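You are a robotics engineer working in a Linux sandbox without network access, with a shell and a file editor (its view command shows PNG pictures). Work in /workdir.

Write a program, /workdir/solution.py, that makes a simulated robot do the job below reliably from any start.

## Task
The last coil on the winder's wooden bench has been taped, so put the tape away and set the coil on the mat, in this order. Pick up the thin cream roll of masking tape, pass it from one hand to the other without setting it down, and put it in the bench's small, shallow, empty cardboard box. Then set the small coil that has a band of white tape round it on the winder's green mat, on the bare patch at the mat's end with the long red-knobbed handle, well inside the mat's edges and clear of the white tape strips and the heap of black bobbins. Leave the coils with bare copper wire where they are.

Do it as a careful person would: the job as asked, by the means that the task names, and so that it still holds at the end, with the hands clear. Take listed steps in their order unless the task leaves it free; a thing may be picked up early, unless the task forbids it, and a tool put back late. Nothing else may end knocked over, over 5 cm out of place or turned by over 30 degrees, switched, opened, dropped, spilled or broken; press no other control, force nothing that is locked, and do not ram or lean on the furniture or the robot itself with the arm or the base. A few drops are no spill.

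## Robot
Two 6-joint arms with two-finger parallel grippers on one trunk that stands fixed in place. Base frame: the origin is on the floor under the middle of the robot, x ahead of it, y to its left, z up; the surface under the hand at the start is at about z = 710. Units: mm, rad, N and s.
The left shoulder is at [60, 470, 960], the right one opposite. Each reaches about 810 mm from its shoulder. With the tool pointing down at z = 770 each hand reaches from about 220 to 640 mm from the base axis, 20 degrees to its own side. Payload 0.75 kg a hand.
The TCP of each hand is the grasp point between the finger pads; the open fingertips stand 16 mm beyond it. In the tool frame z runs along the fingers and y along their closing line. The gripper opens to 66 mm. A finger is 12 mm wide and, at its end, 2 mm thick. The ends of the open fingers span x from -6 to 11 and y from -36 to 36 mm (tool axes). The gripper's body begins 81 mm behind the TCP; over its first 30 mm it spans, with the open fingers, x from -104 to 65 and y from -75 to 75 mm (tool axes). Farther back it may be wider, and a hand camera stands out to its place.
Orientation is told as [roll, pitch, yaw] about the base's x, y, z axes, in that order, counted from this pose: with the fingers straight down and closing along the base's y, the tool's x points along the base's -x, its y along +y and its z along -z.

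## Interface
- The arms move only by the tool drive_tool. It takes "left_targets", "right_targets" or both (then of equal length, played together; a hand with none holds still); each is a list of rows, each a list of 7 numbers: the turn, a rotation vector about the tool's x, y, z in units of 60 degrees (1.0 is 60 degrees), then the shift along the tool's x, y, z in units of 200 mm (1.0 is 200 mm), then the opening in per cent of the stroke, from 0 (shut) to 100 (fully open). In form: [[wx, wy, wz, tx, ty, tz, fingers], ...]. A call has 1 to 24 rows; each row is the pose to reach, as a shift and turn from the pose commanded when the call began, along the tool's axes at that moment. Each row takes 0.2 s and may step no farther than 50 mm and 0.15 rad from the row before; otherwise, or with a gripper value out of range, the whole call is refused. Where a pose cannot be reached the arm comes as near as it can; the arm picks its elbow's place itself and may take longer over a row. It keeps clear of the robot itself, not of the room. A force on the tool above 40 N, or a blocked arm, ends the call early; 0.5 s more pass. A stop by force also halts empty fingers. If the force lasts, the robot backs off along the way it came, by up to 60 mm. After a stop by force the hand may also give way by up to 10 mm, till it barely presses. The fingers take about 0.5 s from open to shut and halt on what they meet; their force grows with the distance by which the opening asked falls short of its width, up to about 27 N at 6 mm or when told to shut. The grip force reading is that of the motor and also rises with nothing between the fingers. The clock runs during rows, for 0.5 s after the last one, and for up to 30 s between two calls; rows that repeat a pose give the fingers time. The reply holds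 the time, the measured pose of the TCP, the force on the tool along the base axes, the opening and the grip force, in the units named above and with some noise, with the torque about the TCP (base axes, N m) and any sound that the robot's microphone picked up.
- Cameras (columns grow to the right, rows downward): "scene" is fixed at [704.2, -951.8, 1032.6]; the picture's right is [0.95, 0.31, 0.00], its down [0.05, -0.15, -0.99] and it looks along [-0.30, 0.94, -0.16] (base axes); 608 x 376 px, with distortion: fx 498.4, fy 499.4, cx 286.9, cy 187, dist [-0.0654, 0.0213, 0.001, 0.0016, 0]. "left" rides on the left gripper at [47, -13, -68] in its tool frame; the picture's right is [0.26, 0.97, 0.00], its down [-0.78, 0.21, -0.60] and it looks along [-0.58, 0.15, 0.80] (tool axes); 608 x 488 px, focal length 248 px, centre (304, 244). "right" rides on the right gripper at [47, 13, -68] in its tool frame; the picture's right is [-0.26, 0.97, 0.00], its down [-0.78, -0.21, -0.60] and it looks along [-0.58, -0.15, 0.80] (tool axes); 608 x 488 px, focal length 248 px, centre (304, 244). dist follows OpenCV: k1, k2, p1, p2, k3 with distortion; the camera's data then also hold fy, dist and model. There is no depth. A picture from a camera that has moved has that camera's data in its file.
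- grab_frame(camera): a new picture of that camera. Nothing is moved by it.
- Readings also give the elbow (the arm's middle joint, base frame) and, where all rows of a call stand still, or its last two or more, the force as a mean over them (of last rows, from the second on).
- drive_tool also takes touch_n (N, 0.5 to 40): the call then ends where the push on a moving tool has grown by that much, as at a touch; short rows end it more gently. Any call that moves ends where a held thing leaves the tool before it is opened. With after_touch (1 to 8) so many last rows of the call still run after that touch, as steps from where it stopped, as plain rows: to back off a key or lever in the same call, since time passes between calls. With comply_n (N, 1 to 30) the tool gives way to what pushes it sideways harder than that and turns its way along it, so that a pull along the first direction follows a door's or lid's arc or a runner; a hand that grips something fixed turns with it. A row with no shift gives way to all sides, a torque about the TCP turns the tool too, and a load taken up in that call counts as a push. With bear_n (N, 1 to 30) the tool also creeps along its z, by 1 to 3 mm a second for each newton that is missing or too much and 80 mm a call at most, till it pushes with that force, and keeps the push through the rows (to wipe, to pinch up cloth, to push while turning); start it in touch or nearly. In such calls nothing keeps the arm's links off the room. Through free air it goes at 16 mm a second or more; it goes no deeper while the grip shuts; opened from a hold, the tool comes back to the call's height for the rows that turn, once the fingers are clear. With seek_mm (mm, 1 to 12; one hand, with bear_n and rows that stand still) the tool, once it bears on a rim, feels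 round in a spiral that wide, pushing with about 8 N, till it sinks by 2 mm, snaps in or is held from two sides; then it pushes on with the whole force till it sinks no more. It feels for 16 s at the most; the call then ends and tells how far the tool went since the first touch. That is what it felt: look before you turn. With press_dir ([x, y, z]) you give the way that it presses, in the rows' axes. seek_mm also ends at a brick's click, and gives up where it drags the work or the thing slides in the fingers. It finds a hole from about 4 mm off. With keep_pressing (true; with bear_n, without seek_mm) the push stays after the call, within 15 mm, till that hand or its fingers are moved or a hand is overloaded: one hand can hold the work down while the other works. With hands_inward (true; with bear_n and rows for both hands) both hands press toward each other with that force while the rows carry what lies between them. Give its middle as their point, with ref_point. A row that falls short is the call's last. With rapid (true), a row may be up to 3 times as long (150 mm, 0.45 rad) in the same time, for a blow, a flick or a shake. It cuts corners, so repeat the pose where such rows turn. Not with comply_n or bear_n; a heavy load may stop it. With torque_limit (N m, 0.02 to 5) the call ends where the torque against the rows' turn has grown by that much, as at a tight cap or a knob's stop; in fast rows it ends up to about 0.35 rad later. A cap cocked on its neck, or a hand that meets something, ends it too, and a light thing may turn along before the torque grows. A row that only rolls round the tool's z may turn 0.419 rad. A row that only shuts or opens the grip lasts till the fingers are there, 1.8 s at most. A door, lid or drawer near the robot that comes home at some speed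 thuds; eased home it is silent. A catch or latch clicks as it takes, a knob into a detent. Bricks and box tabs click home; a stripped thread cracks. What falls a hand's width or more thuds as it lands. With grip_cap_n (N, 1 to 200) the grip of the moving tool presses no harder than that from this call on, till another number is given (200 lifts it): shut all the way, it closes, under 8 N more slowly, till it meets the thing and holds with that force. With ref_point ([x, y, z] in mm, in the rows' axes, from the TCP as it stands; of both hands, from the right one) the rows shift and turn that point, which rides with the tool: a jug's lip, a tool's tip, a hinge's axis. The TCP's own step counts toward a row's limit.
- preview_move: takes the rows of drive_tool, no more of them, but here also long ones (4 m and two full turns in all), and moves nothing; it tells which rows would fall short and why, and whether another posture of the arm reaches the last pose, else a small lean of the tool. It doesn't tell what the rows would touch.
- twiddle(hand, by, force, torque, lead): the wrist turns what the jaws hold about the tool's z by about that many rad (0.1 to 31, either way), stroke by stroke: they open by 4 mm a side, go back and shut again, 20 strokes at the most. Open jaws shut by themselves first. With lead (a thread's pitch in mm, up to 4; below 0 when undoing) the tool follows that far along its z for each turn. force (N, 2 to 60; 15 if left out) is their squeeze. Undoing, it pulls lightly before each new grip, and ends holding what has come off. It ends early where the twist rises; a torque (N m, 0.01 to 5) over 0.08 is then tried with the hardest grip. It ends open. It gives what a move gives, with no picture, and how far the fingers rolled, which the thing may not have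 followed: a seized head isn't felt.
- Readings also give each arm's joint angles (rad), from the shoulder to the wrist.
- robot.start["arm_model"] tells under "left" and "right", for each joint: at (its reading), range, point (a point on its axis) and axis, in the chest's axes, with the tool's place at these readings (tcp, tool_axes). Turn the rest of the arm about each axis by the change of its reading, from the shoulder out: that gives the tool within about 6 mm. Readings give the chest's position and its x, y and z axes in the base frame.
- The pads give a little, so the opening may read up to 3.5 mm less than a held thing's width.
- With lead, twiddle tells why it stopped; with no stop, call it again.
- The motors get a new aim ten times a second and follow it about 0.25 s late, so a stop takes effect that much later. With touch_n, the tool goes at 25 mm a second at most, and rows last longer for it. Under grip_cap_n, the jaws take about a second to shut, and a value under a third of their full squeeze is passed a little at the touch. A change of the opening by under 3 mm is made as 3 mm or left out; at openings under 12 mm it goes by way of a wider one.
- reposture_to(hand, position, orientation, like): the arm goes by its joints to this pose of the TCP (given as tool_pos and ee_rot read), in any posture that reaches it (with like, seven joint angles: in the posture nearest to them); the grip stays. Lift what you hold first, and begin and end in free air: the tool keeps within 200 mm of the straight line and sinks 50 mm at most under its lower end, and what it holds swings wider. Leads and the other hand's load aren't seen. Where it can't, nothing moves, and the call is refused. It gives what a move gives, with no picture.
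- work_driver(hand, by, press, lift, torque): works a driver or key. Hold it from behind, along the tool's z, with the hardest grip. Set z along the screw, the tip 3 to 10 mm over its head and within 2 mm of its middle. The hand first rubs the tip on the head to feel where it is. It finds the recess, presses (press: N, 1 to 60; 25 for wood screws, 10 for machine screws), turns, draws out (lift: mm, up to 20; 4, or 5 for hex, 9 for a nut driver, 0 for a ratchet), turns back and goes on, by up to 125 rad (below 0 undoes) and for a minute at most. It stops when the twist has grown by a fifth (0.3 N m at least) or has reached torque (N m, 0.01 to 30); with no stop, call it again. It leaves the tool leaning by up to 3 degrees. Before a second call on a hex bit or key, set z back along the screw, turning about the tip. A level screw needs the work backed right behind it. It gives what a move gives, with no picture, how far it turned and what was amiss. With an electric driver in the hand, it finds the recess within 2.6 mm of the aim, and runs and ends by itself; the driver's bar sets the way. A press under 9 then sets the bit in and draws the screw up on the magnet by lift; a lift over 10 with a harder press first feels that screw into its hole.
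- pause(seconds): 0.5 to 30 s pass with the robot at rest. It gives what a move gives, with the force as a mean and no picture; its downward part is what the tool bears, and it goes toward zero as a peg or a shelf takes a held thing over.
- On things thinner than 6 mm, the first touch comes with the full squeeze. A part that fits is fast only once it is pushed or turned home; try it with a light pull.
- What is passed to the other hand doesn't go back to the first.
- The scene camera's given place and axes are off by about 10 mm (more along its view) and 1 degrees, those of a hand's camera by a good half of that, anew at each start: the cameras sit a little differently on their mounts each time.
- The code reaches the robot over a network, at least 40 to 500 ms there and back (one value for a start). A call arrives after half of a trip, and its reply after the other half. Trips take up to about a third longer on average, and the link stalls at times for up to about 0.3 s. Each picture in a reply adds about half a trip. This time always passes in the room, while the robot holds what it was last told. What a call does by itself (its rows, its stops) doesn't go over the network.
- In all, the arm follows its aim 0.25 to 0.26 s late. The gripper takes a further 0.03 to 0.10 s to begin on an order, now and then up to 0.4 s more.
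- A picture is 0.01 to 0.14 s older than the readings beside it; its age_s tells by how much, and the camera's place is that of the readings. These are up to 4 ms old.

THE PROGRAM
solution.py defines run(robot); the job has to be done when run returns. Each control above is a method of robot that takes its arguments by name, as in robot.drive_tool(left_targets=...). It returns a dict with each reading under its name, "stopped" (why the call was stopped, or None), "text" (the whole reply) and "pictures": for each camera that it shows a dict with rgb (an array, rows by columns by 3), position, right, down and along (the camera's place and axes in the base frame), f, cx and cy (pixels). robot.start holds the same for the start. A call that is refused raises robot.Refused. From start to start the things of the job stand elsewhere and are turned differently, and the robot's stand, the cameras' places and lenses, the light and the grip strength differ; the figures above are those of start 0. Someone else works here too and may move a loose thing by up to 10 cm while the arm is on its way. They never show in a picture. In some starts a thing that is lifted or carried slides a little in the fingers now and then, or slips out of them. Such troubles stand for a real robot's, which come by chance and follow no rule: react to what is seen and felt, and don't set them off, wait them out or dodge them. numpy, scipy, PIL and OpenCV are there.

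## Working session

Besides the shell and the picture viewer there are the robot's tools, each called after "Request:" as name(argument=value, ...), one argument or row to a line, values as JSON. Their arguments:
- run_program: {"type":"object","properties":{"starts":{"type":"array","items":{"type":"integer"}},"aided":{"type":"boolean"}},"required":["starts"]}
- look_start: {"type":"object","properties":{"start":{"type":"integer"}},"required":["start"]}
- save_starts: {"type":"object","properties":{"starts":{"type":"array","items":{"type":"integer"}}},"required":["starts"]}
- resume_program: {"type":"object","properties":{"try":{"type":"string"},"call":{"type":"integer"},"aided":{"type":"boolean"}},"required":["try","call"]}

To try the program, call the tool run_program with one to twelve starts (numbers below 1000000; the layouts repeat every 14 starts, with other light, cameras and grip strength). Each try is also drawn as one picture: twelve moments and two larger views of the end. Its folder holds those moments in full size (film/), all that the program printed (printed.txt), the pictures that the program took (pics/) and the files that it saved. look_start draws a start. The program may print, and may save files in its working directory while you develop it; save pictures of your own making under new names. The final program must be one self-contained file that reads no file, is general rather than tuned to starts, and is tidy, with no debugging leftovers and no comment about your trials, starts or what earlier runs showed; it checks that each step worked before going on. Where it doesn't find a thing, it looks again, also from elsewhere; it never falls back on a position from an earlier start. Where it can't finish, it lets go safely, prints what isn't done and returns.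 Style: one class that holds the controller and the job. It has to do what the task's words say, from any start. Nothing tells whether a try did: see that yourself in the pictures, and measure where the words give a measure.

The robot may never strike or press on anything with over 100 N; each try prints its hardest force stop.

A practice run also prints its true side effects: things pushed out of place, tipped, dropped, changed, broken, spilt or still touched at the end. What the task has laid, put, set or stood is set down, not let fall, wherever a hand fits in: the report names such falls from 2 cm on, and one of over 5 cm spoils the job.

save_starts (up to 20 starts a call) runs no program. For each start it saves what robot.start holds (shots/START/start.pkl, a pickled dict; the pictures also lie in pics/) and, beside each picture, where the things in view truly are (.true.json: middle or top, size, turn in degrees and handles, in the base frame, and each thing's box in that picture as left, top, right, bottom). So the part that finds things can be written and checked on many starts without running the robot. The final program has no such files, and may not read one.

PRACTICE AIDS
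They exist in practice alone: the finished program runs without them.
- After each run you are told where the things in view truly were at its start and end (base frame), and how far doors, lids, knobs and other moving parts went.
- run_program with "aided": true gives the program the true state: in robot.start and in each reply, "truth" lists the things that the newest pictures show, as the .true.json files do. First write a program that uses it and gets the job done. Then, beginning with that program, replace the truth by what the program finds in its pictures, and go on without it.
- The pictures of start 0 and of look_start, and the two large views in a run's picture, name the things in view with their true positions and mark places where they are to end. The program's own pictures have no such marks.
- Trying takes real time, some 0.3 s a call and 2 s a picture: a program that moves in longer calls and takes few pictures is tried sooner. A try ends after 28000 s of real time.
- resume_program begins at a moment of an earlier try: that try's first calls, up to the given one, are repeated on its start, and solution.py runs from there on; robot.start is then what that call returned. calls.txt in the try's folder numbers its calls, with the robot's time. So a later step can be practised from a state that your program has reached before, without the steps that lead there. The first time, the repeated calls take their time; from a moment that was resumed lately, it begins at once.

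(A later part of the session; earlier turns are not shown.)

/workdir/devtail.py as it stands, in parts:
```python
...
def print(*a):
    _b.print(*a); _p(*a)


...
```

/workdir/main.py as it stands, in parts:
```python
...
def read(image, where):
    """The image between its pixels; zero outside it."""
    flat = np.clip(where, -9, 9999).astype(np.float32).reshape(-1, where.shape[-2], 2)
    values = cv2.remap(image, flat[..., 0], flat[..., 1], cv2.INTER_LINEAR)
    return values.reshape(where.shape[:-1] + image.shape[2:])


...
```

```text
truly, at the start (base frame, mm): started masking tape roll middle [558.0, -154.0, 714.0], turned 64.0 degrees; empty packing box middle [372.0, 112.0, 745.0], turned 98.0 degrees; taped coil middle [512.0, -253.0, 719.0], turned -85.0 degrees; green mat top [655.0, -255.0, 800.0], turned -90.0 degrees; tape strip middle [607.0, -175.0, 800.0], turned -85.0 degrees; wound coil middle [698.0, -276.0, 937.0], turned -90.0 degrees; tape strip middle [608.0, -153.0, 800.0], turned -85.0 degrees; tape strip length middle [620.0, -174.0, 800.0], turned to -0.1 degrees (shut 0.0, open 110.0); wound coil middle [698.0, -176.0, 937.0], turned -90.0 degrees; tape strip middle [606.0, 82.0, 800.0], turned -87.0 degrees; tape strip middle [607.0, 112.0, 800.0], turned -87.0 degrees; tape strip middle [608.0, 97.0, 800.0], turned -87.0 degrees; tape strip middle [609.0, 126.0, 800.0], turned -86.0 degrees; tape strip middle [608.0, 53.0, 800.0], turned -87.0 degrees; tape strip middle [610.0, 67.0, 800.0], turned -87.0 degrees; tape strip length middle [620.0, -152.0, 800.0], turned to -0.1 degrees (shut 0.0, open 110.0)
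truly, at the end (base frame, mm): started masking tape roll middle [372.0, 123.0, 718.0], turned 175.0 degrees; empty packing box middle [372.0, 112.0, 745.0], turned 98.0 degrees; taped coil middle [644.0, -273.0, 809.0], turned -45.0 degrees; green mat top [655.0, -255.0, 800.0], turned -90.0 degrees; tape strip middle [607.0, 213.0, 800.0], turned -86.0 degrees; brown scrap box middle [603.0, 406.0, 780.0], turned -86.0 degrees; wound coil middle [698.0, -176.0, 937.0], turned -90.0 degrees; tape strip middle [609.0, 199.0, 800.0], turned -86.0 degrees; wound coil middle [698.0, -276.0, 937.0], turned -90.0 degrees; tape strip length middle [619.0, 214.0, 800.0], turned to -0.1 degrees (shut 0.0, open 110.0); tape strip middle [610.0, -79.0, 800.0], turned -87.0 degrees; tape strip middle [610.0, 184.0, 800.0], turned -86.0 degrees; wound coil middle [698.0, 224.0, 937.0], turned -90.0 degrees; tape strip length middle [621.0, 200.0, 800.0], turned to -0.1 degrees (shut 0.0, open 110.0); loosely wound reject coil middle [477.0, -370.0, 719.0], turned -90.0 degrees; tape strip length middle [631.0, 215.0, 800.0], turned to 0.1 degrees (shut 0.0, open 110.0)
truly, parts that move: tape strip length turns from 0 (shut) to 110 (open) degrees: -0.1 at the start, -0.1 to -0.1 on the way, -0.1 at the end; tape strip length turns from 0 (shut) to 110 (open) degrees: -0.1 at the start, -0.1 to -0.1 on the way, -0.1 at the end; tape strip length turns from 0 (shut) to 110 (open) degrees: -0.1 at the start, -0.1 to -0.1 on the way, -0.1 at the end; tape strip length turns from 0 (shut) to 110 (open) degrees: -0.1 at the start, -0.1 to -0.1 on the way, -0.1 at the end; tape strip length turns from 0 (shut) to 110 (open) degrees: -0.1 at the start, -0.1 to -0.1 on the way, -0.1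 at the end; tape strip length turns from 0 (shut) to 110 (open) degrees: 0.1 at the start, 0.1 to 0.1 on the way, 0.1 at the end; tape strip length turns from 0 (shut) to 110 (open) degrees: -0.1 at the start, -0.1 to -0.1 on the way, -0.1 at the end; tape strip length turns from 0 (shut) to 110 (open) degrees: 0.1 at the start, 0.1 to 0.1 on the way, 0.1 at the end
Done: the tape is in the box and the taped coil is on the mat.

start 700030: the program ran to its end; ended at 258 s after 97 calls; force stops 0; side effects: none; picture: runs/024_start700030/film.png
truly, at the start (base frame, mm): started masking tape roll middle [535.0, -112.0, 714.0], turned 73.0 degrees; empty packing box middle [425.0, 210.0, 745.0], turned 30.0 degrees; taped coil middle [486.0, -210.0, 719.0], turned 12.0 degrees; green mat top [655.0, -205.0, 800.0], turned -90.0 degrees; loosely wound reject coil middle [461.0, -320.0, 719.0], turned -90.0 degrees; wound coil middle [698.0, -226.0, 937.0], turned -90.0 degrees; wound coil middle [698.0, -126.0, 937.0], turned -90.0 degrees; tape strip middle [609.0, 44.0, 800.0], turned -86.0 degrees; tape strip middle [607.0, 30.0, 800.0], turned -86.0 degrees; tape strip middle [607.0, 15.0, 800.0], turned -86.0 degrees; tape strip middle [610.0, 0.0, 800.0], turned -86.0 degrees; tape strip length middle [621.0, 45.0, 800.0], turned to -0.1 degrees (shut 0.0, open 110.0); tape strip length middle [619.0, 31.0, 800.0], turned to -0.1 degrees (shut 0.0, open 110.0); tape strip middle [609.0, -13.0, 800.0], turned -87.0 degrees; tape strip length middle [620.0, 16.0, 800.0], turned to -0.1 degrees (shut 0.0, open 110.0); tape strip middle [610.0, -29.0, 800.0], turned -87.0 degrees
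truly, at the end (base frame, mm): started masking tape roll middle [434.0, 214.0, 718.0], turned 145.0 degrees; empty packing box middle [425.0, 210.0, 745.0], turned 30.0 degrees; taped coil middle [647.0, -217.0, 809.0], turned -105.0 degrees; loosely wound reject coil middle [461.0, -320.0, 719.0], turned -90.0 degrees; tape strip middle [607.0, -125.0, 800.0], turned -85.0 degrees; brown scrap box middle [603.0, 456.0, 780.0], turned -86.0 degrees; tape strip middle [608.0, -103.0, 800.0], turned -85.0 degrees; tape strip length middle [620.0, -124.0, 800.0], turned to -0.1 degrees (shut 0.0, open 110.0); tape strip length middle [620.0, -102.0, 800.0], turned to -0.1 degrees (shut 0.0, open 110.0); tape strip length middle [632.0, -123.0, 800.0], turned to 0.1 degrees (shut 0.0, open 110.0); tape strip middle [607.0, 263.0, 800.0], turned -86.0 degrees; tape strip length middle [632.0, -101.0, 800.0], turned to 0.1 degrees (shut 0.0, open 110.0); tape strip length middle [643.0, -122.0, 800.0], turned to 0.0 degrees (shut 0.0, open 110.0); tape strip length middle [619.0, 264.0, 800.0], turned to -0.1 degrees (shut 0.0, open 110.0); tape strip middle [609.0, 249.0, 800.0], turned -86.0 degrees; tape strip length middle [644.0, -100.0, 800.0], turned to -0.0 degrees (shut 0.0, open 110.0)
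truly, parts that move: tape strip length turns from 0 (shut) to 110 (open) degrees: -0.1 at the start, -0.1 to -0.1 on the way, -0.1 at the end; tape strip length turns from 0 (shut) to 110 (open) degrees: -0.1 at the start, -0.1 to -0.1 on the way, -0.1 at the end; tape strip length turns from 0 (shut) to 110 (open) degrees: -0.1 at the start, -0.1 to -0.1 on the way, -0.1 at the end; tape strip length turns from 0 (shut) to 110 (open) degrees: -0.1 at the start, -0.1 to -0.1 on the way, -0.1 at the end; turret clamp lever turns from 0 (shut) to 55 (open) degrees: -0 at the start, -0 to -0 on the way, -0 at the end; tape strip length turns from 0 (shut) to 110 (open) degrees: -0.1 at the start, -0.1 to -0.1 on the way, -0.1 at the end; tape strip length turns from 0 (shut) to 110 (open) degrees: 0.1 at the start, 0.1 to 0.1 on the way, 0.1 at the end; emergency stop knob slides from 0 (shut) to 7 (open) mm: 0 at the start, 0 to 0 on the way, 0 at the end
Done: the tape is in the box and the taped coil is on the mat.

start 611803: the program ran to its end; ended at 245 s after 97 calls; force stops 0; side effects: none; picture: runs/024_start611803/film.png
truly, at the start (base frame, mm): started masking tape roll middle [503.0, -29.0, 714.0], turned -144.0 degrees; empty packing box middle [307.0, 104.0, 745.0], turned 82.0 degrees; taped coil middle [325.0, -191.0, 719.0], turned -131.0 degrees; green mat top [605.0, -205.0, 800.0], turned -90.0 degrees; wound coil middle [648.0, -226.0, 937.0], turned -90.0 degrees; wound coil middle [648.0, -126.0, 937.0], turned -90.0 degrees; loosely wound reject coil middle [214.0, -320.0, 719.0], turned -90.0 degrees; empty bobbin middle [697.0, -230.0, 812.0], turned 4.0 degrees; wound coil middle [648.0, -26.0, 937.0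], turned -90.0 degrees; empty bobbin middle [700.0, -205.0, 809.0], turned 90.0 degrees; empty bobbin middle [694.0, -178.0, 812.0], turned -91.0 degrees; tape strip middle [557.0, 88.0, 800.0], turned -87.0 degrees; tape strip middle [559.0, 73.0, 800.0], turned -86.0 degrees; tape strip middle [558.0, 103.0, 800.0], turned -87.0 degrees; wound coil middle [648.0, 74.0, 937.0], turned -90.0 degrees; tape strip middle [559.0, 44.0, 800.0], turned -86.0 degrees
truly, at the end (base frame, mm): started masking tape roll middle [311.0, 116.0, 718.0], turned 41.0 degrees; empty packing box middle [307.0, 104.0, 745.0], turned 82.0 degrees; taped coil middle [595.0, -221.0, 809.0], turned -32.0 degrees; green mat top [605.0, -205.0, 800.0], turned -90.0 degrees; wound coil middle [648.0, -226.0, 937.0], turned -90.0 degrees; tape strip middle [557.0, 263.0, 800.0], turned -86.0 degrees; wound coil middle [648.0, 274.0, 937.0], turned -90.0 degrees; tape strip middle [559.0, 249.0, 800.0], turned -86.0 degrees; tape strip length middle [569.0, 264.0, 800.0], turned to -0.1 degrees (shut 0.0, open 110.0); tape strip middle [560.0, 234.0, 800.0], turned -86.0 degrees; wound coil middle [648.0, -126.0, 937.0], turned -90.0 degrees; tape strip length middle [571.0, 250.0, 800.0], turned to -0.1 degrees (shut 0.0, open 110.0); tape strip middle [559.0, 220.0, 800.0], turned -86.0 degrees; tape strip length middle [581.0, 265.0, 800.0], turned to 0.1 degrees (shut 0.0, open 110.0); tape strip length middle [572.0, 235.0, 800.0], turned to -0.1 degrees (shut 0.0, open 110.0); tape strip middle [558.0, 206.0, 800.0], turned -86.0 degrees
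truly, parts that move: tape strip length turns from 0 (shut) to 110 (open) degrees: -0.1 at the start, -0.1 to -0.1 on the way, -0.1 at the end; tape strip length turns from 0 (shut) to 110 (open) degrees: -0.1 at the start, -0.1 to -0.1 on the way, -0.1 at the end; tape strip length turns from 0 (shut) to 110 (open) degrees: 0.1 at the start, 0.1 to 0.1 on the way, 0.1 at the end; tape strip length turns from 0 (shut) to 110 (open) degrees: -0.1 at the start, -0.1 to -0.1 on the way, -0.1 at the end; tape strip length turns from 0 (shut) to 110 (open) degrees: 0.1 at the start, 0.1 to 0.1 on the way, 0.1 at the end; tape strip length turns from 0 (shut) to 110 (open) degrees: -0.1 at the start, -0.1 to -0.1 on the way, -0.1 at the end; tape strip length turns from 0 (shut) to 110 (open) degrees: -0.1 at the start, -0.1 to -0.1 on the way, -0.1 at the end; tape strip length turns from 0 (shut) to 110 (open) degrees: -0.1 at the start, -0.1 to -0.1 on the way, -0.1 at the end
Done: the tape is in the box and the taped coil is on the mat.

start 700047: the program ran to its end; ended at 247 s after 93 calls; force stops 0; side effects: none; picture: runs/024_start700047/film.png
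truly, at the start (base frame, mm): started masking tape roll middle [356.0, -92.0, 714.0], turned 15.0 degrees; empty packing box middle [381.0, 162.0, 745.0], turned 52.0 degrees; taped coil middle [328.0, -194.0, 719.0], turned 169.0 degrees; green mat top [605.0, -205.0, 800.0], turned -90.0 degrees; tape strip middle [557.0, 30.0, 800.0], turned -86.0 degrees; tape strip middle [559.0, 59.0, 800.0], turned -86.0 degrees; tape strip middle [559.0, 44.0, 800.0], turned -86.0 degrees; tape strip middle [559.0, 73.0, 800.0], turned -86.0 degrees; tape strip middle [557.0, 88.0, 800.0], turned -87.0 degrees; tape strip middle [557.0, 15.0, 800.0], turned -86.0 degrees; tape strip middle [558.0, 103.0, 800.0], turned -87.0 degrees; tape strip middle [560.0, 0.0, 800.0], turned -86.0 degrees; tape strip middle [560.0, 117.0, 800.0], turned -87.0 degrees; tape strip middle [556.0, 132.0, 800.0], turned -87.0 degrees; tape strip length middle [569.0, 31.0, 800.0], turned to -0.1 degrees (shut 0.0, open 110.0); tape strip middle [559.0, -13.0, 800.0], turned -87.0 degrees
truly, at the end (base frame, mm): started masking tape roll middle [388.0, 170.0, 718.0], turned 11.0 degrees; empty packing box middle [381.0, 162.0, 745.0], turned 52.0 degrees; taped coil middle [600.0, -220.0, 809.0], turned -123.0 degrees; green mat top [605.0, -205.0, 800.0], turned -90.0 degrees; wound coil middle [648.0, -226.0, 937.0], turned -90.0 degrees; tape strip middle [557.0, -125.0, 800.0], turned -85.0 degrees; wound coil middle [648.0, 274.0, 937.0], turned -90.0 degrees; wound coil middle [648.0, -126.0, 937.0], turned -90.0 degrees; tape strip length middle [570.0, -124.0, 800.0], turned to -0.1 degrees (shut 0.0, open 110.0); tape strip middle [558.0, -103.0, 800.0], turned -85.0 degrees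; brown scrap box middle [553.0, 456.0, 780.0], turned -86.0 degrees; tape strip middle [559.0, 249.0, 800.0], turned -86.0 degrees; tape strip length middle [569.0, 264.0, 800.0], turned to -0.1 degrees (shut 0.0, open 110.0); tape strip length middle [582.0, -123.0, 800.0], turned to 0.1 degrees (shut 0.0, open 110.0); tape strip length middle [570.0, -102.0, 800.0], turned to -0.1 degrees (shut 0.0, open 110.0); tape strip middle [560.0, 234.0, 800.0], turned -86.0 degrees
truly, parts that move: tape strip length turns from 0 (shut) to 110 (open) degrees: -0.1 at the start, -0.1 to -0.1 on the way, -0.1 at the end; tape strip length turns from 0 (shut) to 110 (open) degrees: -0.1 at the start, -0.1 to -0.1 on the way, -0.1 at the end; tape strip length turns from 0 (shut) to 110 (open) degrees: -0.1 at the start, -0.1 to -0.1 on the way, -0.1 at the end; tape strip length turns from 0 (shut) to 110 (open) degrees: -0.1 at the start, -0.1 to -0.1 on the way, -0.1 at the end; tape strip length turns from 0 (shut) to 110 (open) degrees: -0.1 at the start, -0.1 to -0.1 on the way, -0.1 at the end; tape strip length turns from 0 (shut) to 110 (open) degrees: 0.1 at the start, 0.1 to 0.1 on the way, 0.1 at the end; tape strip length turns from 0 (shut) to 110 (open) degrees: 0 at the start, 0 to 0 on the way, 0 at the end; tape strip length turns from 0 (shut) to 110 (open) degrees: -0.1 at the start, -0.1 to -0.1 on the way, -0.1 at the end
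Done: the tape is in the box and the taped coil is on the mat.

start 700062: the program ran to its end; ended at 262 s after 94 calls; force stops 0; side effects: none; picture: runs/024_start700062/film.png
truly, at the start (base frame, mm): started masking tape roll middle [431.0, -216.0, 714.0], turned 70.0 degrees; empty packing box middle [334.0, 77.0, 745.0], turned -91.0 degrees; taped coil middle [481.0, -319.0, 719.0], turned -166.0 degrees; green mat top [605.0, -305.0, 800.0], turned -90.0 degrees; tape strip middle [556.0, 32.0, 800.0], turned -87.0 degrees; tape strip middle [558.0, 47.0, 800.0], turned -87.0 degrees; tape strip middle [557.0, 62.0, 800.0], turned -87.0 degrees; tape strip middle [558.0, 3.0, 800.0], turned -87.0 degrees; tape strip middle [560.0, 17.0, 800.0], turned -87.0 degrees; tape strip middle [557.0, -12.0, 800.0], turned -87.0 degrees; tape strip middle [559.0, 76.0, 800.0], turned -86.0 degrees; tape strip middle [559.0, 91.0, 800.0], turned -86.0 degrees; tape strip middle [559.0, -27.0, 800.0], turned -86.0 degrees; tape strip length middle [568.0, 32.0, 800.0], turned to -0.1 degrees (shut 0.0, open 110.0); tape strip middle [558.0, 106.0, 800.0], turned -86.0 degrees; tape strip length middle [570.0, 48.0, 800.0], turned to -0.1 degrees (shut 0.0, open 110.0)
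truly, at the end (base frame, mm): started masking tape roll middle [333.0, 87.0, 718.0], turned 160.0 degrees; empty packing box middle [334.0, 77.0, 745.0], turned -91.0 degrees; taped coil middle [593.0, -319.0, 809.0], turned -136.0 degrees; green mat top [605.0, -305.0, 800.0], turned -90.0 degrees; wound coil middle [648.0, -226.0, 937.0], turned -90.0 degrees; tape strip middle [559.0, -113.0, 800.0], turned -87.0 degrees; wound coil middle [648.0, -126.0, 937.0], turned -90.0 degrees; tape strip middle [560.0, -100.0, 800.0], turned -86.0 degrees; tape strip length middle [572.0, -113.0, 800.0], turned to -0.1 degrees (shut 0.0, open 110.0); brown scrap box middle [553.0, 356.0, 780.0], turned -86.0 degrees; tape strip middle [557.0, -85.0, 800.0], turned -86.0 degrees; wound coil middle [648.0, -326.0, 937.0], turned -90.0 degrees; tape strip length middle [584.0, -127.0, 800.0], turned to 0.1 degrees (shut 0.0, open 110.0); tape strip middle [557.0, 163.0, 800.0], turned -86.0 degrees; tape strip length middle [572.0, -99.0, 800.0], turned to -0.1 degrees (shut 0.0, open 110.0); wound coil middle [648.0, 174.0, 937.0], turned -90.0 degrees
truly, parts that move: tape strip length turns from 0 (shut) to 110 (open) degrees: -0.1 at the start, -0.1 to -0.1 on the way, -0.1 at the end; tape strip length turns from 0 (shut) to 110 (open) degrees: -0.1 at the start, -0.1 to -0.1 on the way, -0.1 at the end; turret clamp lever turns from 0 (shut) to 55 (open) degrees: -0 at the start, -0 to -0 on the way, -0 at the end; tape strip length turns from 0 (shut) to 110 (open) degrees: -0.1 at the start, -0.1 to -0.1 on the way, -0.1 at the end; tape strip length turns from 0 (shut) to 110 (open) degrees: 0.1 at the start, 0.1 to 0.1 on the way, 0.1 at the end; emergency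 stop knob slides from 0 (shut) to 7 (open) mm: 0 at the start, 0 to 0 on the way, 0 at the end; green start button slides from 0 (shut) to 4 (open) mm: -0 at the start, -0 to -0 on the way, -0 at the end; tape strip length turns from 0 (shut) to 110 (open) degrees: -0.1 at the start, -0.1 to 0.1 on the way, 0 at the end
Done: the tape is in the box and the taped coil is on the mat.

start 700078: the program ran to its end; ended at 261 s after 99 calls; force stops 0; side effects: none; picture: runs/024_start700078/film.png
truly, at the start (base frame, mm): started masking tape roll middle [382.0, -224.0, 714.0], turned -155.0 degrees; empty packing box middle [371.0, 90.0, 745.0], turned 161.0 degrees; taped coil middle [478.0, -316.0, 719.0], turned -5.0 degrees; green mat top [605.0, -305.0, 800.0], turned -90.0 degrees; wound coil middle [648.0, -326.0, 937.0], turned -90.0 degrees; tape strip middle [556.0, 32.0, 800.0], turned -87.0 degrees; tape strip middle [558.0, 3.0, 800.0], turned -87.0 degrees; tape strip middle [557.0, -12.0, 800.0], turned -87.0 degrees; tape strip middle [560.0, 17.0, 800.0], turned -87.0 degrees; tape strip middle [559.0, -27.0, 800.0], turned -86.0 degrees; tape strip middle [558.0, 47.0, 800.0], turned -87.0 degrees; tape strip middle [557.0, 62.0, 800.0], turned -87.0 degrees; tape strip middle [559.0, -41.0, 800.0], turned -86.0 degrees; wound coil middle [648.0, -226.0, 937.0], turned -90.0 degrees; tape strip middle [559.0, -56.0, 800.0], turned -86.0 degrees; tape strip length middle [568.0, 32.0, 800.0], turned to -0.1 degrees (shut 0.0, open 110.0)
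truly, at the end (base frame, mm): started masking tape roll middle [380.0, 87.0, 718.0], turned -81.0 degrees; empty packing box middle [371.0, 90.0, 745.0], turned 161.0 degrees; taped coil middle [596.0, -315.0, 809.0], turned -13.0 degrees; green mat top [605.0, -305.0, 800.0], turned -90.0 degrees; wound coil middle [648.0, -226.0, 937.0], turned -90.0 degrees; tape strip middle [560.0, -129.0, 800.0], turned -87.0 degrees; wound coil middle [648.0, -126.0, 937.0], turned -90.0 degrees; tape strip middle [559.0, -113.0, 800.0], turned -87.0 degrees; tape strip length middle [572.0, -128.0, 800.0], turned to -0.1 degrees (shut 0.0, open 110.0); tape strip middle [560.0, -100.0, 800.0], turned -86.0 degrees; tape strip length middle [572.0, -113.0, 800.0], turned to -0.1 degrees (shut 0.0, open 110.0); wound coil middle [648.0, -326.0, 937.0], turned -90.0 degrees; tape strip middle [557.0, -85.0, 800.0], turned -86.0 degrees; brown scrap box middle [553.0, 356.0, 780.0], turned -86.0 degrees; tape strip length middle [584.0, -127.0, 800.0], turned to 0.1 degrees (shut 0.0, open 110.0); tape strip length middle [572.0, -99.0, 800.0], turned to -0.1 degrees (shut 0.0, open 110.0)
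truly, parts that move: tape strip length turns from 0 (shut) to 110 (open) degrees: -0.1 at the start, -0.1 to 0.1 on the way, 0.1 at the end; turret clamp lever turns from 0 (shut) to 55 (open) degrees: -0 at the start, -0 to -0 on the way, -0 at the end; emergency stop knob slides from 0 (shut) to 7 (open) mm: 0 at the start, 0 to 0 on the way, 0 at the end; red stop button slides from 0 (shut) to 4 (open) mm: -0 at the start, -0 to -0 on the way, -0 at the end; yellow reset button slides from 0 (shut) to 4 (open) mm: -0 at the start, -0 to -0 on the way, -0 at the end; green start button slides from 0 (shut) to 4 (open) mm: -0 at the start, -0 to -0 on the way, -0 at the end; tape strip length turns from 0 (shut) to 110 (open) degrees: -0.1 at the start, -0.1 to -0.1 on the way, -0.1 at the end; tape strip length turns from 0 (shut) to 110 (open) degrees: 0.1 at the start, 0.1 to 0.1 on the way, 0.1 at the end
Done: the tape is in the box and the taped coil is on the mat.

start 700094: the program ran to its end; ended at 231 s after 93 calls; force stops 0; side effects: none; picture: runs/024_start700094/film.png
truly, at the start (base frame, mm): started masking tape roll middle [368.0, -81.0, 714.0], turned 112.0 degrees; empty packing box middle [408.0, 148.0, 745.0], turned 180.0 degrees; taped coil middle [451.0, -224.0, 719.0], turned 136.0 degrees; green mat top [605.0, -205.0, 800.0], turned -90.0 degrees; tape strip middle [557.0, 89.0, 800.0], turned -87.0 degrees; tape strip middle [559.0, 59.0, 800.0], turned -86.0 degrees; tape strip middle [559.0, 73.0, 800.0], turned -86.0 degrees; tape strip middle [557.0, 30.0, 800.0], turned -86.0 degrees; tape strip middle [559.0, 44.0, 800.0], turned -86.0 degrees; tape strip middle [558.0, 104.0, 800.0], turned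 -87.0 degrees; tape strip middle [557.0, 15.0, 800.0], turned -86.0 degrees; tape strip middle [560.0, 118.0, 800.0], turned -87.0 degrees; tape strip middle [556.0, 132.0, 800.0], turned -87.0 degrees; tape strip middle [560.0, 1.0, 800.0], turned -86.0 degrees; tape strip length middle [569.0, 89.0, 800.0], turned to -0.1 degrees (shut 0.0, open 110.0); tape strip length middle [571.0, 60.0, 800.0], turned to -0.1 degrees (shut 0.0, open 110.0)
truly, at the end (base frame, mm): started masking tape roll middle [416.0, 148.0, 718.0], turned -138.0 degrees; empty packing box middle [408.0, 148.0, 745.0], turned -180.0 degrees; taped coil middle [595.0, -224.0, 809.0], turned 151.0 degrees; green mat top [605.0, -205.0, 800.0], turned -90.0 degrees; wound coil middle [648.0, -226.0, 937.0], turned -90.0 degrees; tape strip middle [557.0, -125.0, 800.0], turned -85.0 degrees; tape strip middle [558.0, -103.0, 800.0], turned -85.0 degrees; tape strip length middle [570.0, -124.0, 800.0], turned to -0.1 degrees (shut 0.0, open 110.0); wound coil middle [648.0, -126.0, 937.0], turned -90.0 degrees; wound coil middle [648.0, 274.0, 937.0], turned -90.0 degrees; tape strip middle [559.0, 249.0, 800.0], turned -86.0 degrees; tape strip length middle [569.0, 264.0, 800.0], turned to -0.1 degrees (shut 0.0, open 110.0); tape strip length middle [570.0, -102.0, 800.0], turned to -0.1 degrees (shut 0.0, open 110.0); brown scrap box middle [553.0, 456.0, 780.0], turned -86.0 degrees; tape strip middle [560.0, 235.0, 800.0], turned -86.0 degrees; tape strip length middle [571.0, 250.0, 800.0], turned to -0.1 degrees (shut 0.0, open 110.0)
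truly, parts that move: tape strip length turns from 0 (shut) to 110 (open) degrees: -0.1 at the start, -0.1 to -0.1 on the way, -0.1 at the end; tape strip length turns from 0 (shut) to 110 (open) degrees: -0.1 at the start, -0.1 to -0.1 on the way, -0.1 at the end; tape strip length turns from 0 (shut) to 110 (open) degrees: -0.1 at the start, -0.1 to -0.1 on the way, -0.1 at the end; turret clamp lever turns from 0 (shut) to 55 (open) degrees: -0 at the start, -0 to -0 on the way, -0 at the end; tape strip length turns from 0 (shut) to 110 (open) degrees: -0.1 at the start, -0.1 to -0.1 on the way, -0.1 at the end; tape strip length turns from 0 (shut) to 110 (open) degrees: 0.1 at the start, 0.1 to 0.1 on the way, 0.1 at the end; tape strip length turns from 0 (shut) to 110 (open) degrees: -0.1 at the start, -0.1 to -0.1 on the way, -0.1 at the end; tape strip length turns from 0 (shut) to 110 (open) degrees: -0.1 at the start, -0.1 to -0.1 on the way, -0.1 at the end
Done: the tape is in the box and the taped coil is on the mat.

start 700109: the program ran to its end; ended at 270 s after 97 calls; force stops 0; side effects: none; picture: runs/024_start700109/film.png
truly, at the start (base frame, mm): started masking tape roll middle [412.0, -226.0, 714.0], turned -159.0 degrees; empty packing box middle [283.0, -32.0, 745.0], turned -108.0 degrees; taped coil middle [318.0, -228.0, 719.0], turned -157.0 degrees; green mat top [605.0, -255.0, 800.0], turned -90.0 degrees; tape strip middle [557.0, -20.0, 800.0], turned -86.0 degrees; tape strip middle [557.0, -35.0, 800.0], turned -86.0 degrees; tape strip middle [559.0, -6.0, 800.0], turned -86.0 degrees; tape strip middle [559.0, -63.0, 800.0], turned -87.0 degrees; tape strip middle [560.0, -78.0, 800.0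], turned -87.0 degrees; tape strip length middle [570.0, -34.0, 800.0], turned to -0.1 degrees (shut 0.0, open 110.0); tape strip middle [558.0, -153.0, 800.0], turned -85.0 degrees; tape strip middle [557.0, -175.0, 800.0], turned -85.0 degrees; tape strip length middle [570.0, -152.0, 800.0], turned to -0.1 degrees (shut 0.0, open 110.0); tape strip length middle [570.0, -174.0, 800.0], turned to -0.1 degrees (shut 0.0, open 110.0); loosely wound reject coil middle [227.0, -370.0, 719.0], turned -90.0 degrees; wound coil middle [648.0, 24.0, 937.0], turned -90.0 degrees
truly, at the end (base frame, mm): started masking tape roll middle [281.0, -43.0, 718.0], turned 159.0 degrees; empty packing box middle [283.0, -32.0, 745.0], turned -108.0 degrees; taped coil middle [593.0, -274.0, 809.0], turned 61.0 degrees; green mat top [605.0, -255.0, 800.0], turned -90.0 degrees; wound coil middle [648.0, 224.0, 937.0], turned -90.0 degrees; wound coil middle [648.0, -276.0, 937.0], turned -90.0 degrees; tape strip middle [558.0, -153.0, 800.0], turned -85.0 degrees; tape strip middle [559.0, 126.0, 800.0], turned -86.0 degrees; wound coil middle [648.0, -176.0, 937.0], turned -90.0 degrees; tape strip middle [557.0, 112.0, 800.0], turned -87.0 degrees; tape strip length middle [570.0, -152.0, 800.0], turned to -0.1 degrees (shut 0.0, open 110.0); wound coil middle [648.0, 124.0, 937.0], turned -90.0 degrees; tape strip middle [558.0, 98.0, 800.0], turned -87.0 degrees; tape strip length middle [569.0, 113.0, 800.0], turned to -0.1 degrees (shut 0.0, open 110.0); tape strip middle [556.0, 82.0, 800.0], turned -87.0 degrees; tape strip length middle [582.0, -151.0, 800.0], turned to 0.1 degrees (shut 0.0, open 110.0)
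truly, parts that move: tape strip length turns from 0 (shut) to 110 (open) degrees: -0.1 at the start, -0.1 to -0.1 on the way, -0.1 at the end; tape strip length turns from 0 (shut) to 110 (open) degrees: -0.1 at the start, -0.1 to -0.1 on the way, -0.1 at the end; tape strip length turns from 0 (shut) to 110 (open) degrees: -0.1 at the start, -0.1 to -0.1 on the way, -0.1 at the end; turret clamp lever turns from 0 (shut) to 55 (open) degrees: -0 at the start, -0 to -0 on the way, -0 at the end; tape strip end turns from 0 (shut) to 110 (open) degrees: 71.7 at the start, 0 to 71.7 on the way, 0 at the end; tape strip length turns from 0 (shut) to 110 (open) degrees: -0.1 at the start, -0.1 to -0.1 on the way, -0.1 at the end; green start button slides from 0 (shut) to 4 (open) mm: -0 at the start, -0 to -0 on the way, -0 at the end; tape strip length turns from 0 (shut) to 110 (open) degrees: 0 at the start, 0 to 0 on the way, 0 at the end
Done: the tape is in the box and the taped coil is on the mat.

start 700124: the program ran to its end; ended at 250 s after 92 calls; force stops 0; side effects: none; picture: runs/024_start700124/film.png
truly, at the start (base frame, mm): started masking tape roll middle [406.0, -151.0, 714.0], turned 44.0 degrees; empty packing box middle [310.0, 126.0, 745.0], turned -151.0 degrees; taped coil middle [360.0, -252.0, 719.0], turned 73.0 degrees; green mat top [605.0, -255.0, 800.0], turned -90.0 degrees; wound coil middle [648.0, -276.0, 937.0], turned -90.0 degrees; tape strip middle [559.0, 9.0, 800.0], turned -86.0 degrees; tape strip middle [557.0, -20.0, 800.0], turned -86.0 degrees; tape strip middle [559.0, -6.0, 800.0], turned -86.0 degrees; tape strip middle [557.0, 39.0, 800.0], turned -87.0 degrees; tape strip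 middle [559.0, 23.0, 800.0], turned -86.0 degrees; tape strip middle [557.0, -35.0, 800.0], turned -86.0 degrees; tape strip middle [558.0, 54.0, 800.0], turned -87.0 degrees; tape strip middle [560.0, 68.0, 800.0], turned -87.0 degrees; tape strip middle [560.0, -49.0, 800.0], turned -86.0 degrees; tape strip middle [556.0, 82.0, 800.0], turned -87.0 degrees; tape strip length middle [569.0, -19.0, 800.0], turned to -0.1 degrees (shut 0.0, open 110.0)
truly, at the end (base frame, mm): started masking tape roll middle [314.0, 133.0, 718.0], turned -54.0 degrees; empty packing box middle [310.0, 126.0, 745.0], turned -151.0 degrees; taped coil middle [594.0, -271.0, 809.0], turned 150.0 degrees; green mat top [605.0, -255.0, 800.0], turned -90.0 degrees; tape strip middle [557.0, -175.0, 800.0], turned -85.0 degrees; tape strip middle [558.0, -153.0, 800.0], turned -85.0 degrees; tape strip length middle [570.0, -174.0, 800.0], turned to -0.1 degrees (shut 0.0, open 110.0); wound coil middle [648.0, -176.0, 937.0], turned -90.0 degrees; wound coil middle [648.0, -276.0, 937.0], turned -90.0 degrees; tape strip length middle [570.0, -152.0, 800.0], turned to -0.1 degrees (shut 0.0, open 110.0); tape strip length middle [582.0, -173.0, 800.0], turned to 0.1 degrees (shut 0.0, open 110.0); brown scrap box middle [553.0, 406.0, 780.0], turned -86.0 degrees; tape strip middle [557.0, 213.0, 800.0], turned -86.0 degrees; tape strip length middle [582.0, -151.0, 800.0], turned to 0.1 degrees (shut 0.0, open 110.0); wound coil middle [648.0, 224.0, 937.0], turned -90.0 degrees; tape strip length middle [594.0, -172.0, 800.0], turned to 0.0 degrees (shut 0.0, open 110.0)
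truly, parts that move: tape strip length turns from 0 (shut) to 110 (open) degrees: -0.1 at the start, -0.1 to -0.1 on the way, -0.1 at the end; tape strip length turns from 0 (shut) to 110 (open) degrees: -0.1 at the start, -0.1 to -0.1 on the way, -0.1 at the end; tape strip length turns from 0 (shut) to 110 (open) degrees: 0.1 at the start, 0.1 to 0.1 on the way, 0.1 at the end; tape strip length turns from 0 (shut) to 110 (open) degrees: -0.1 at the start, -0.1 to -0.1 on the way, -0.1 at the end; tape strip length turns from 0 (shut) to 110 (open) degrees: 0 at the start, 0 to 0 on the way, 0 at the end; tape strip length turns from 0 (shut) to 110 (open) degrees: 0.1 at the start, 0.1 to 0.1 on the way, 0.1 at the end; tape strip length turns from 0 (shut) to 110 (open) degrees: -0.1 at the start, -0.1 to -0.1 on the way, -0.1 at the end; turret clamp lever turns from 0 (shut) to 55 (open) degrees: -0 at the start, -0 to -0 on the way, -0 at the end
Done: the tape is in the box and the taped coil is on the mat.
```

```bash
cd /workdir && ls runs/024_start700109/film && cat > dev/final_check.py <<'E'
import glob, json, os, numpy as np
from PIL import Image, ImageDraw
rows=[]
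for r in ("023_start4203","023_start4204","024_start700109"):
    fs=sorted(glob.glob(f"runs/{r}/film/*"))
    print(r,[ (os.path.basename(f),Image.open(f).size) for f in fs])
print(open(sorted(glob.glob("runs/024_start700109/pics/*_left.json"))[3]).read()[:600])
E
python dev/final_check.py; cmp main.py solution.py && cmp solution.py runs/024_start700124/solution.py && echo same; grep -n "open(\|truth\|pickle\|imwrite\|np.load\|np.save" solution.py
```

```text
00_0s.png
01_19s.png
02_42s.png
03_59s.png
04_78s.png
05_100s.png
06_120s.png
07_146s.png
08_180s.png
09_202s.png
10_240s.png
11_270s.png
023_start4203 [('00_0s.png', (640, 400)), ('01_23s.png', (640, 400)), ('02_39s.png', (640, 400)), ('03_62s.png', (640, 400)), ('04_78s.png', (640, 400)), ('05_98s.png', (640, 400)), ('06_111s.png', (640, 400)), ('07_133s.png', (640, 400)), ('08_154s.png', (640, 400)), ('09_184s.png', (640, 400)), ('10_205s.png', (640, 400)), ('11_242s.png', (640, 400))]
023_start4204 [('00_0s.png', (640, 400)), ('01_20s.png', (640, 400)), ('02_32s.png', (640, 400)), ('03_56s.png', (640, 400)), ('04_68s.png', (640, 400)), ('05_90s.png', (640, 400)), ('06_107s.png', (640, 400)), ('07_132s.png', (640, 400)), ('08_152s.png', (640, 400)), ('09_193s.png', (640, 400)), ('10_222s.png', (640, 400)), ('11_255s.png', (640, 400))]
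024_start700109 [('00_0s.png', (640, 400)), ('01_19s.png', (640, 400)), ('02_42s.png', (640, 400)), ('03_59s.png', (640, 400)), ('04_78s.png', (640, 400)), ('05_100s.png', (640, 400)), ('06_120s.png', (640, 400)), ('07_146s.png', (640, 400)), ('08_180s.png', (640, 400)), ('09_202s.png', (640, 400)), ('10_240s.png', (640, 400)), ('11_270s.png', (640, 400))]
{"position": [399.5, 243.5, 1084.3], "right": [-0.9417, -0.197, 0.2726], "down": [-0.2798, 0.9087, -0.3098], "along": [-0.1868, -0.368, -0.9109], "f": 247.8, "cx": 304.0, "cy": 244.0, "age_s": 0.048}
same
```

```bash
cd /workdir && cat > dev/final_check.py <<'E'
import glob, os
from PIL import Image, ImageDraw
W,H=480,400
im=Image.new("RGB",(3*W,2*H))
for i,r in enumerate(("023_start4203","023_start4204","024_start700109")):
    fs=sorted(glob.glob(f"runs/{r}/film/*"))
    for j,f in enumerate((fs[0] if i!=1 else fs[1],fs[-1] if i!=1 else fs[-1])):
        c=Image.open(f).convert("RGB").crop((330,160,522,320)).resize((W,H),Image.LANCZOS)
        ImageDraw.Draw(c).text((4,4),r+" "+os.path.basename(f),fill="yellow")
        im.paste(c,(i*W,j*H))
im.save("dev/final_strips.png")
starts=[700000,700015,700030,611803,700047,700062,700078,700094,700109,700124]
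W,H=320,250
im=Image.new("RGB",(5*W,4*H))
for k,s in enumerate(starts):
    fs=sorted(glob.glob(f"runs/024_start{s}/film/*"))
    t=lambda f:int(os.path.basename(f)[3:-5])
    for j,f in enumerate((min(fs,key=lambda f:abs(t(f)-106)),fs[-1])):
        c=Image.open(f).convert("RGB").crop((140,60,575,400)).resize((W,H),Image.LANCZOS)
        ImageDraw.Draw(c).text((4,4),f"{s} {t(f)} s",fill="yellow")
        im.paste(c,((k%5)*W,(2*(k//5)+j)*H))
im.save("dev/final_ten.png")
E
python dev/final_check.py
```

```text
(no output)
```

View /workdir/dev/final_strips.png

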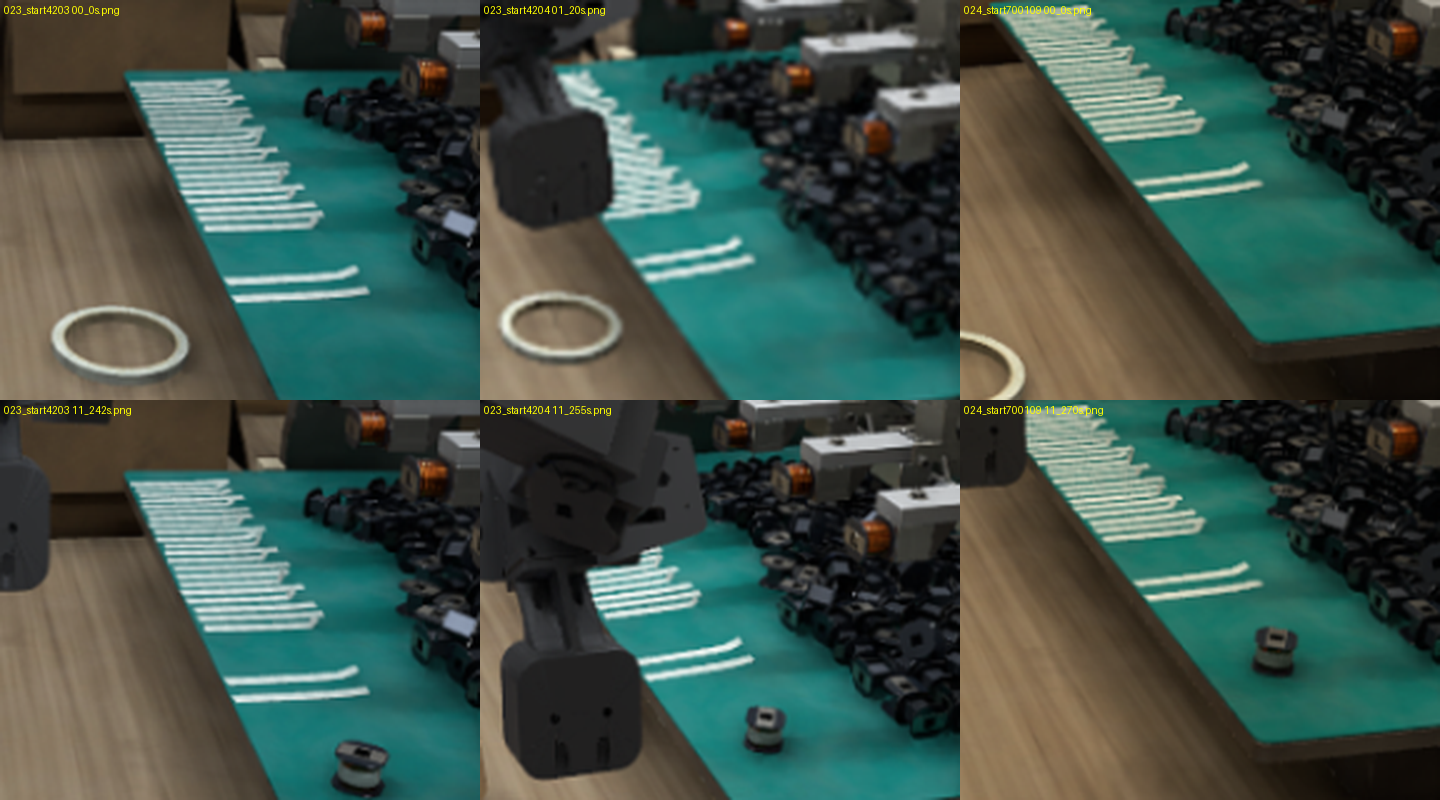

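View /workdir/dev/final_ten.png

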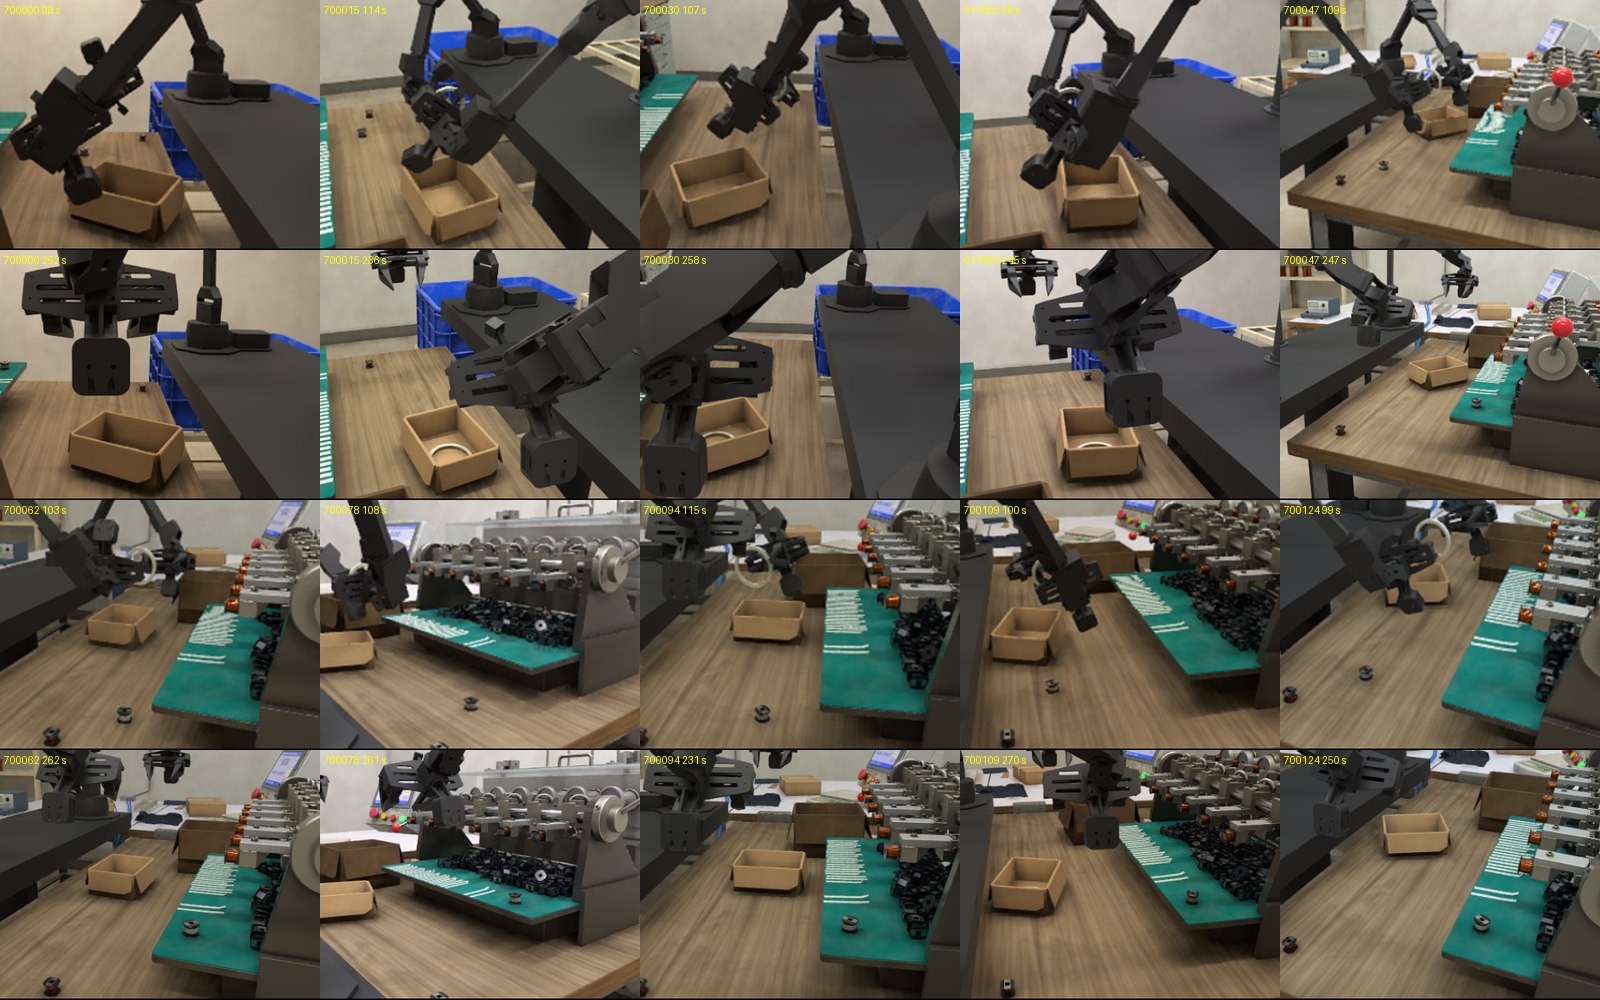

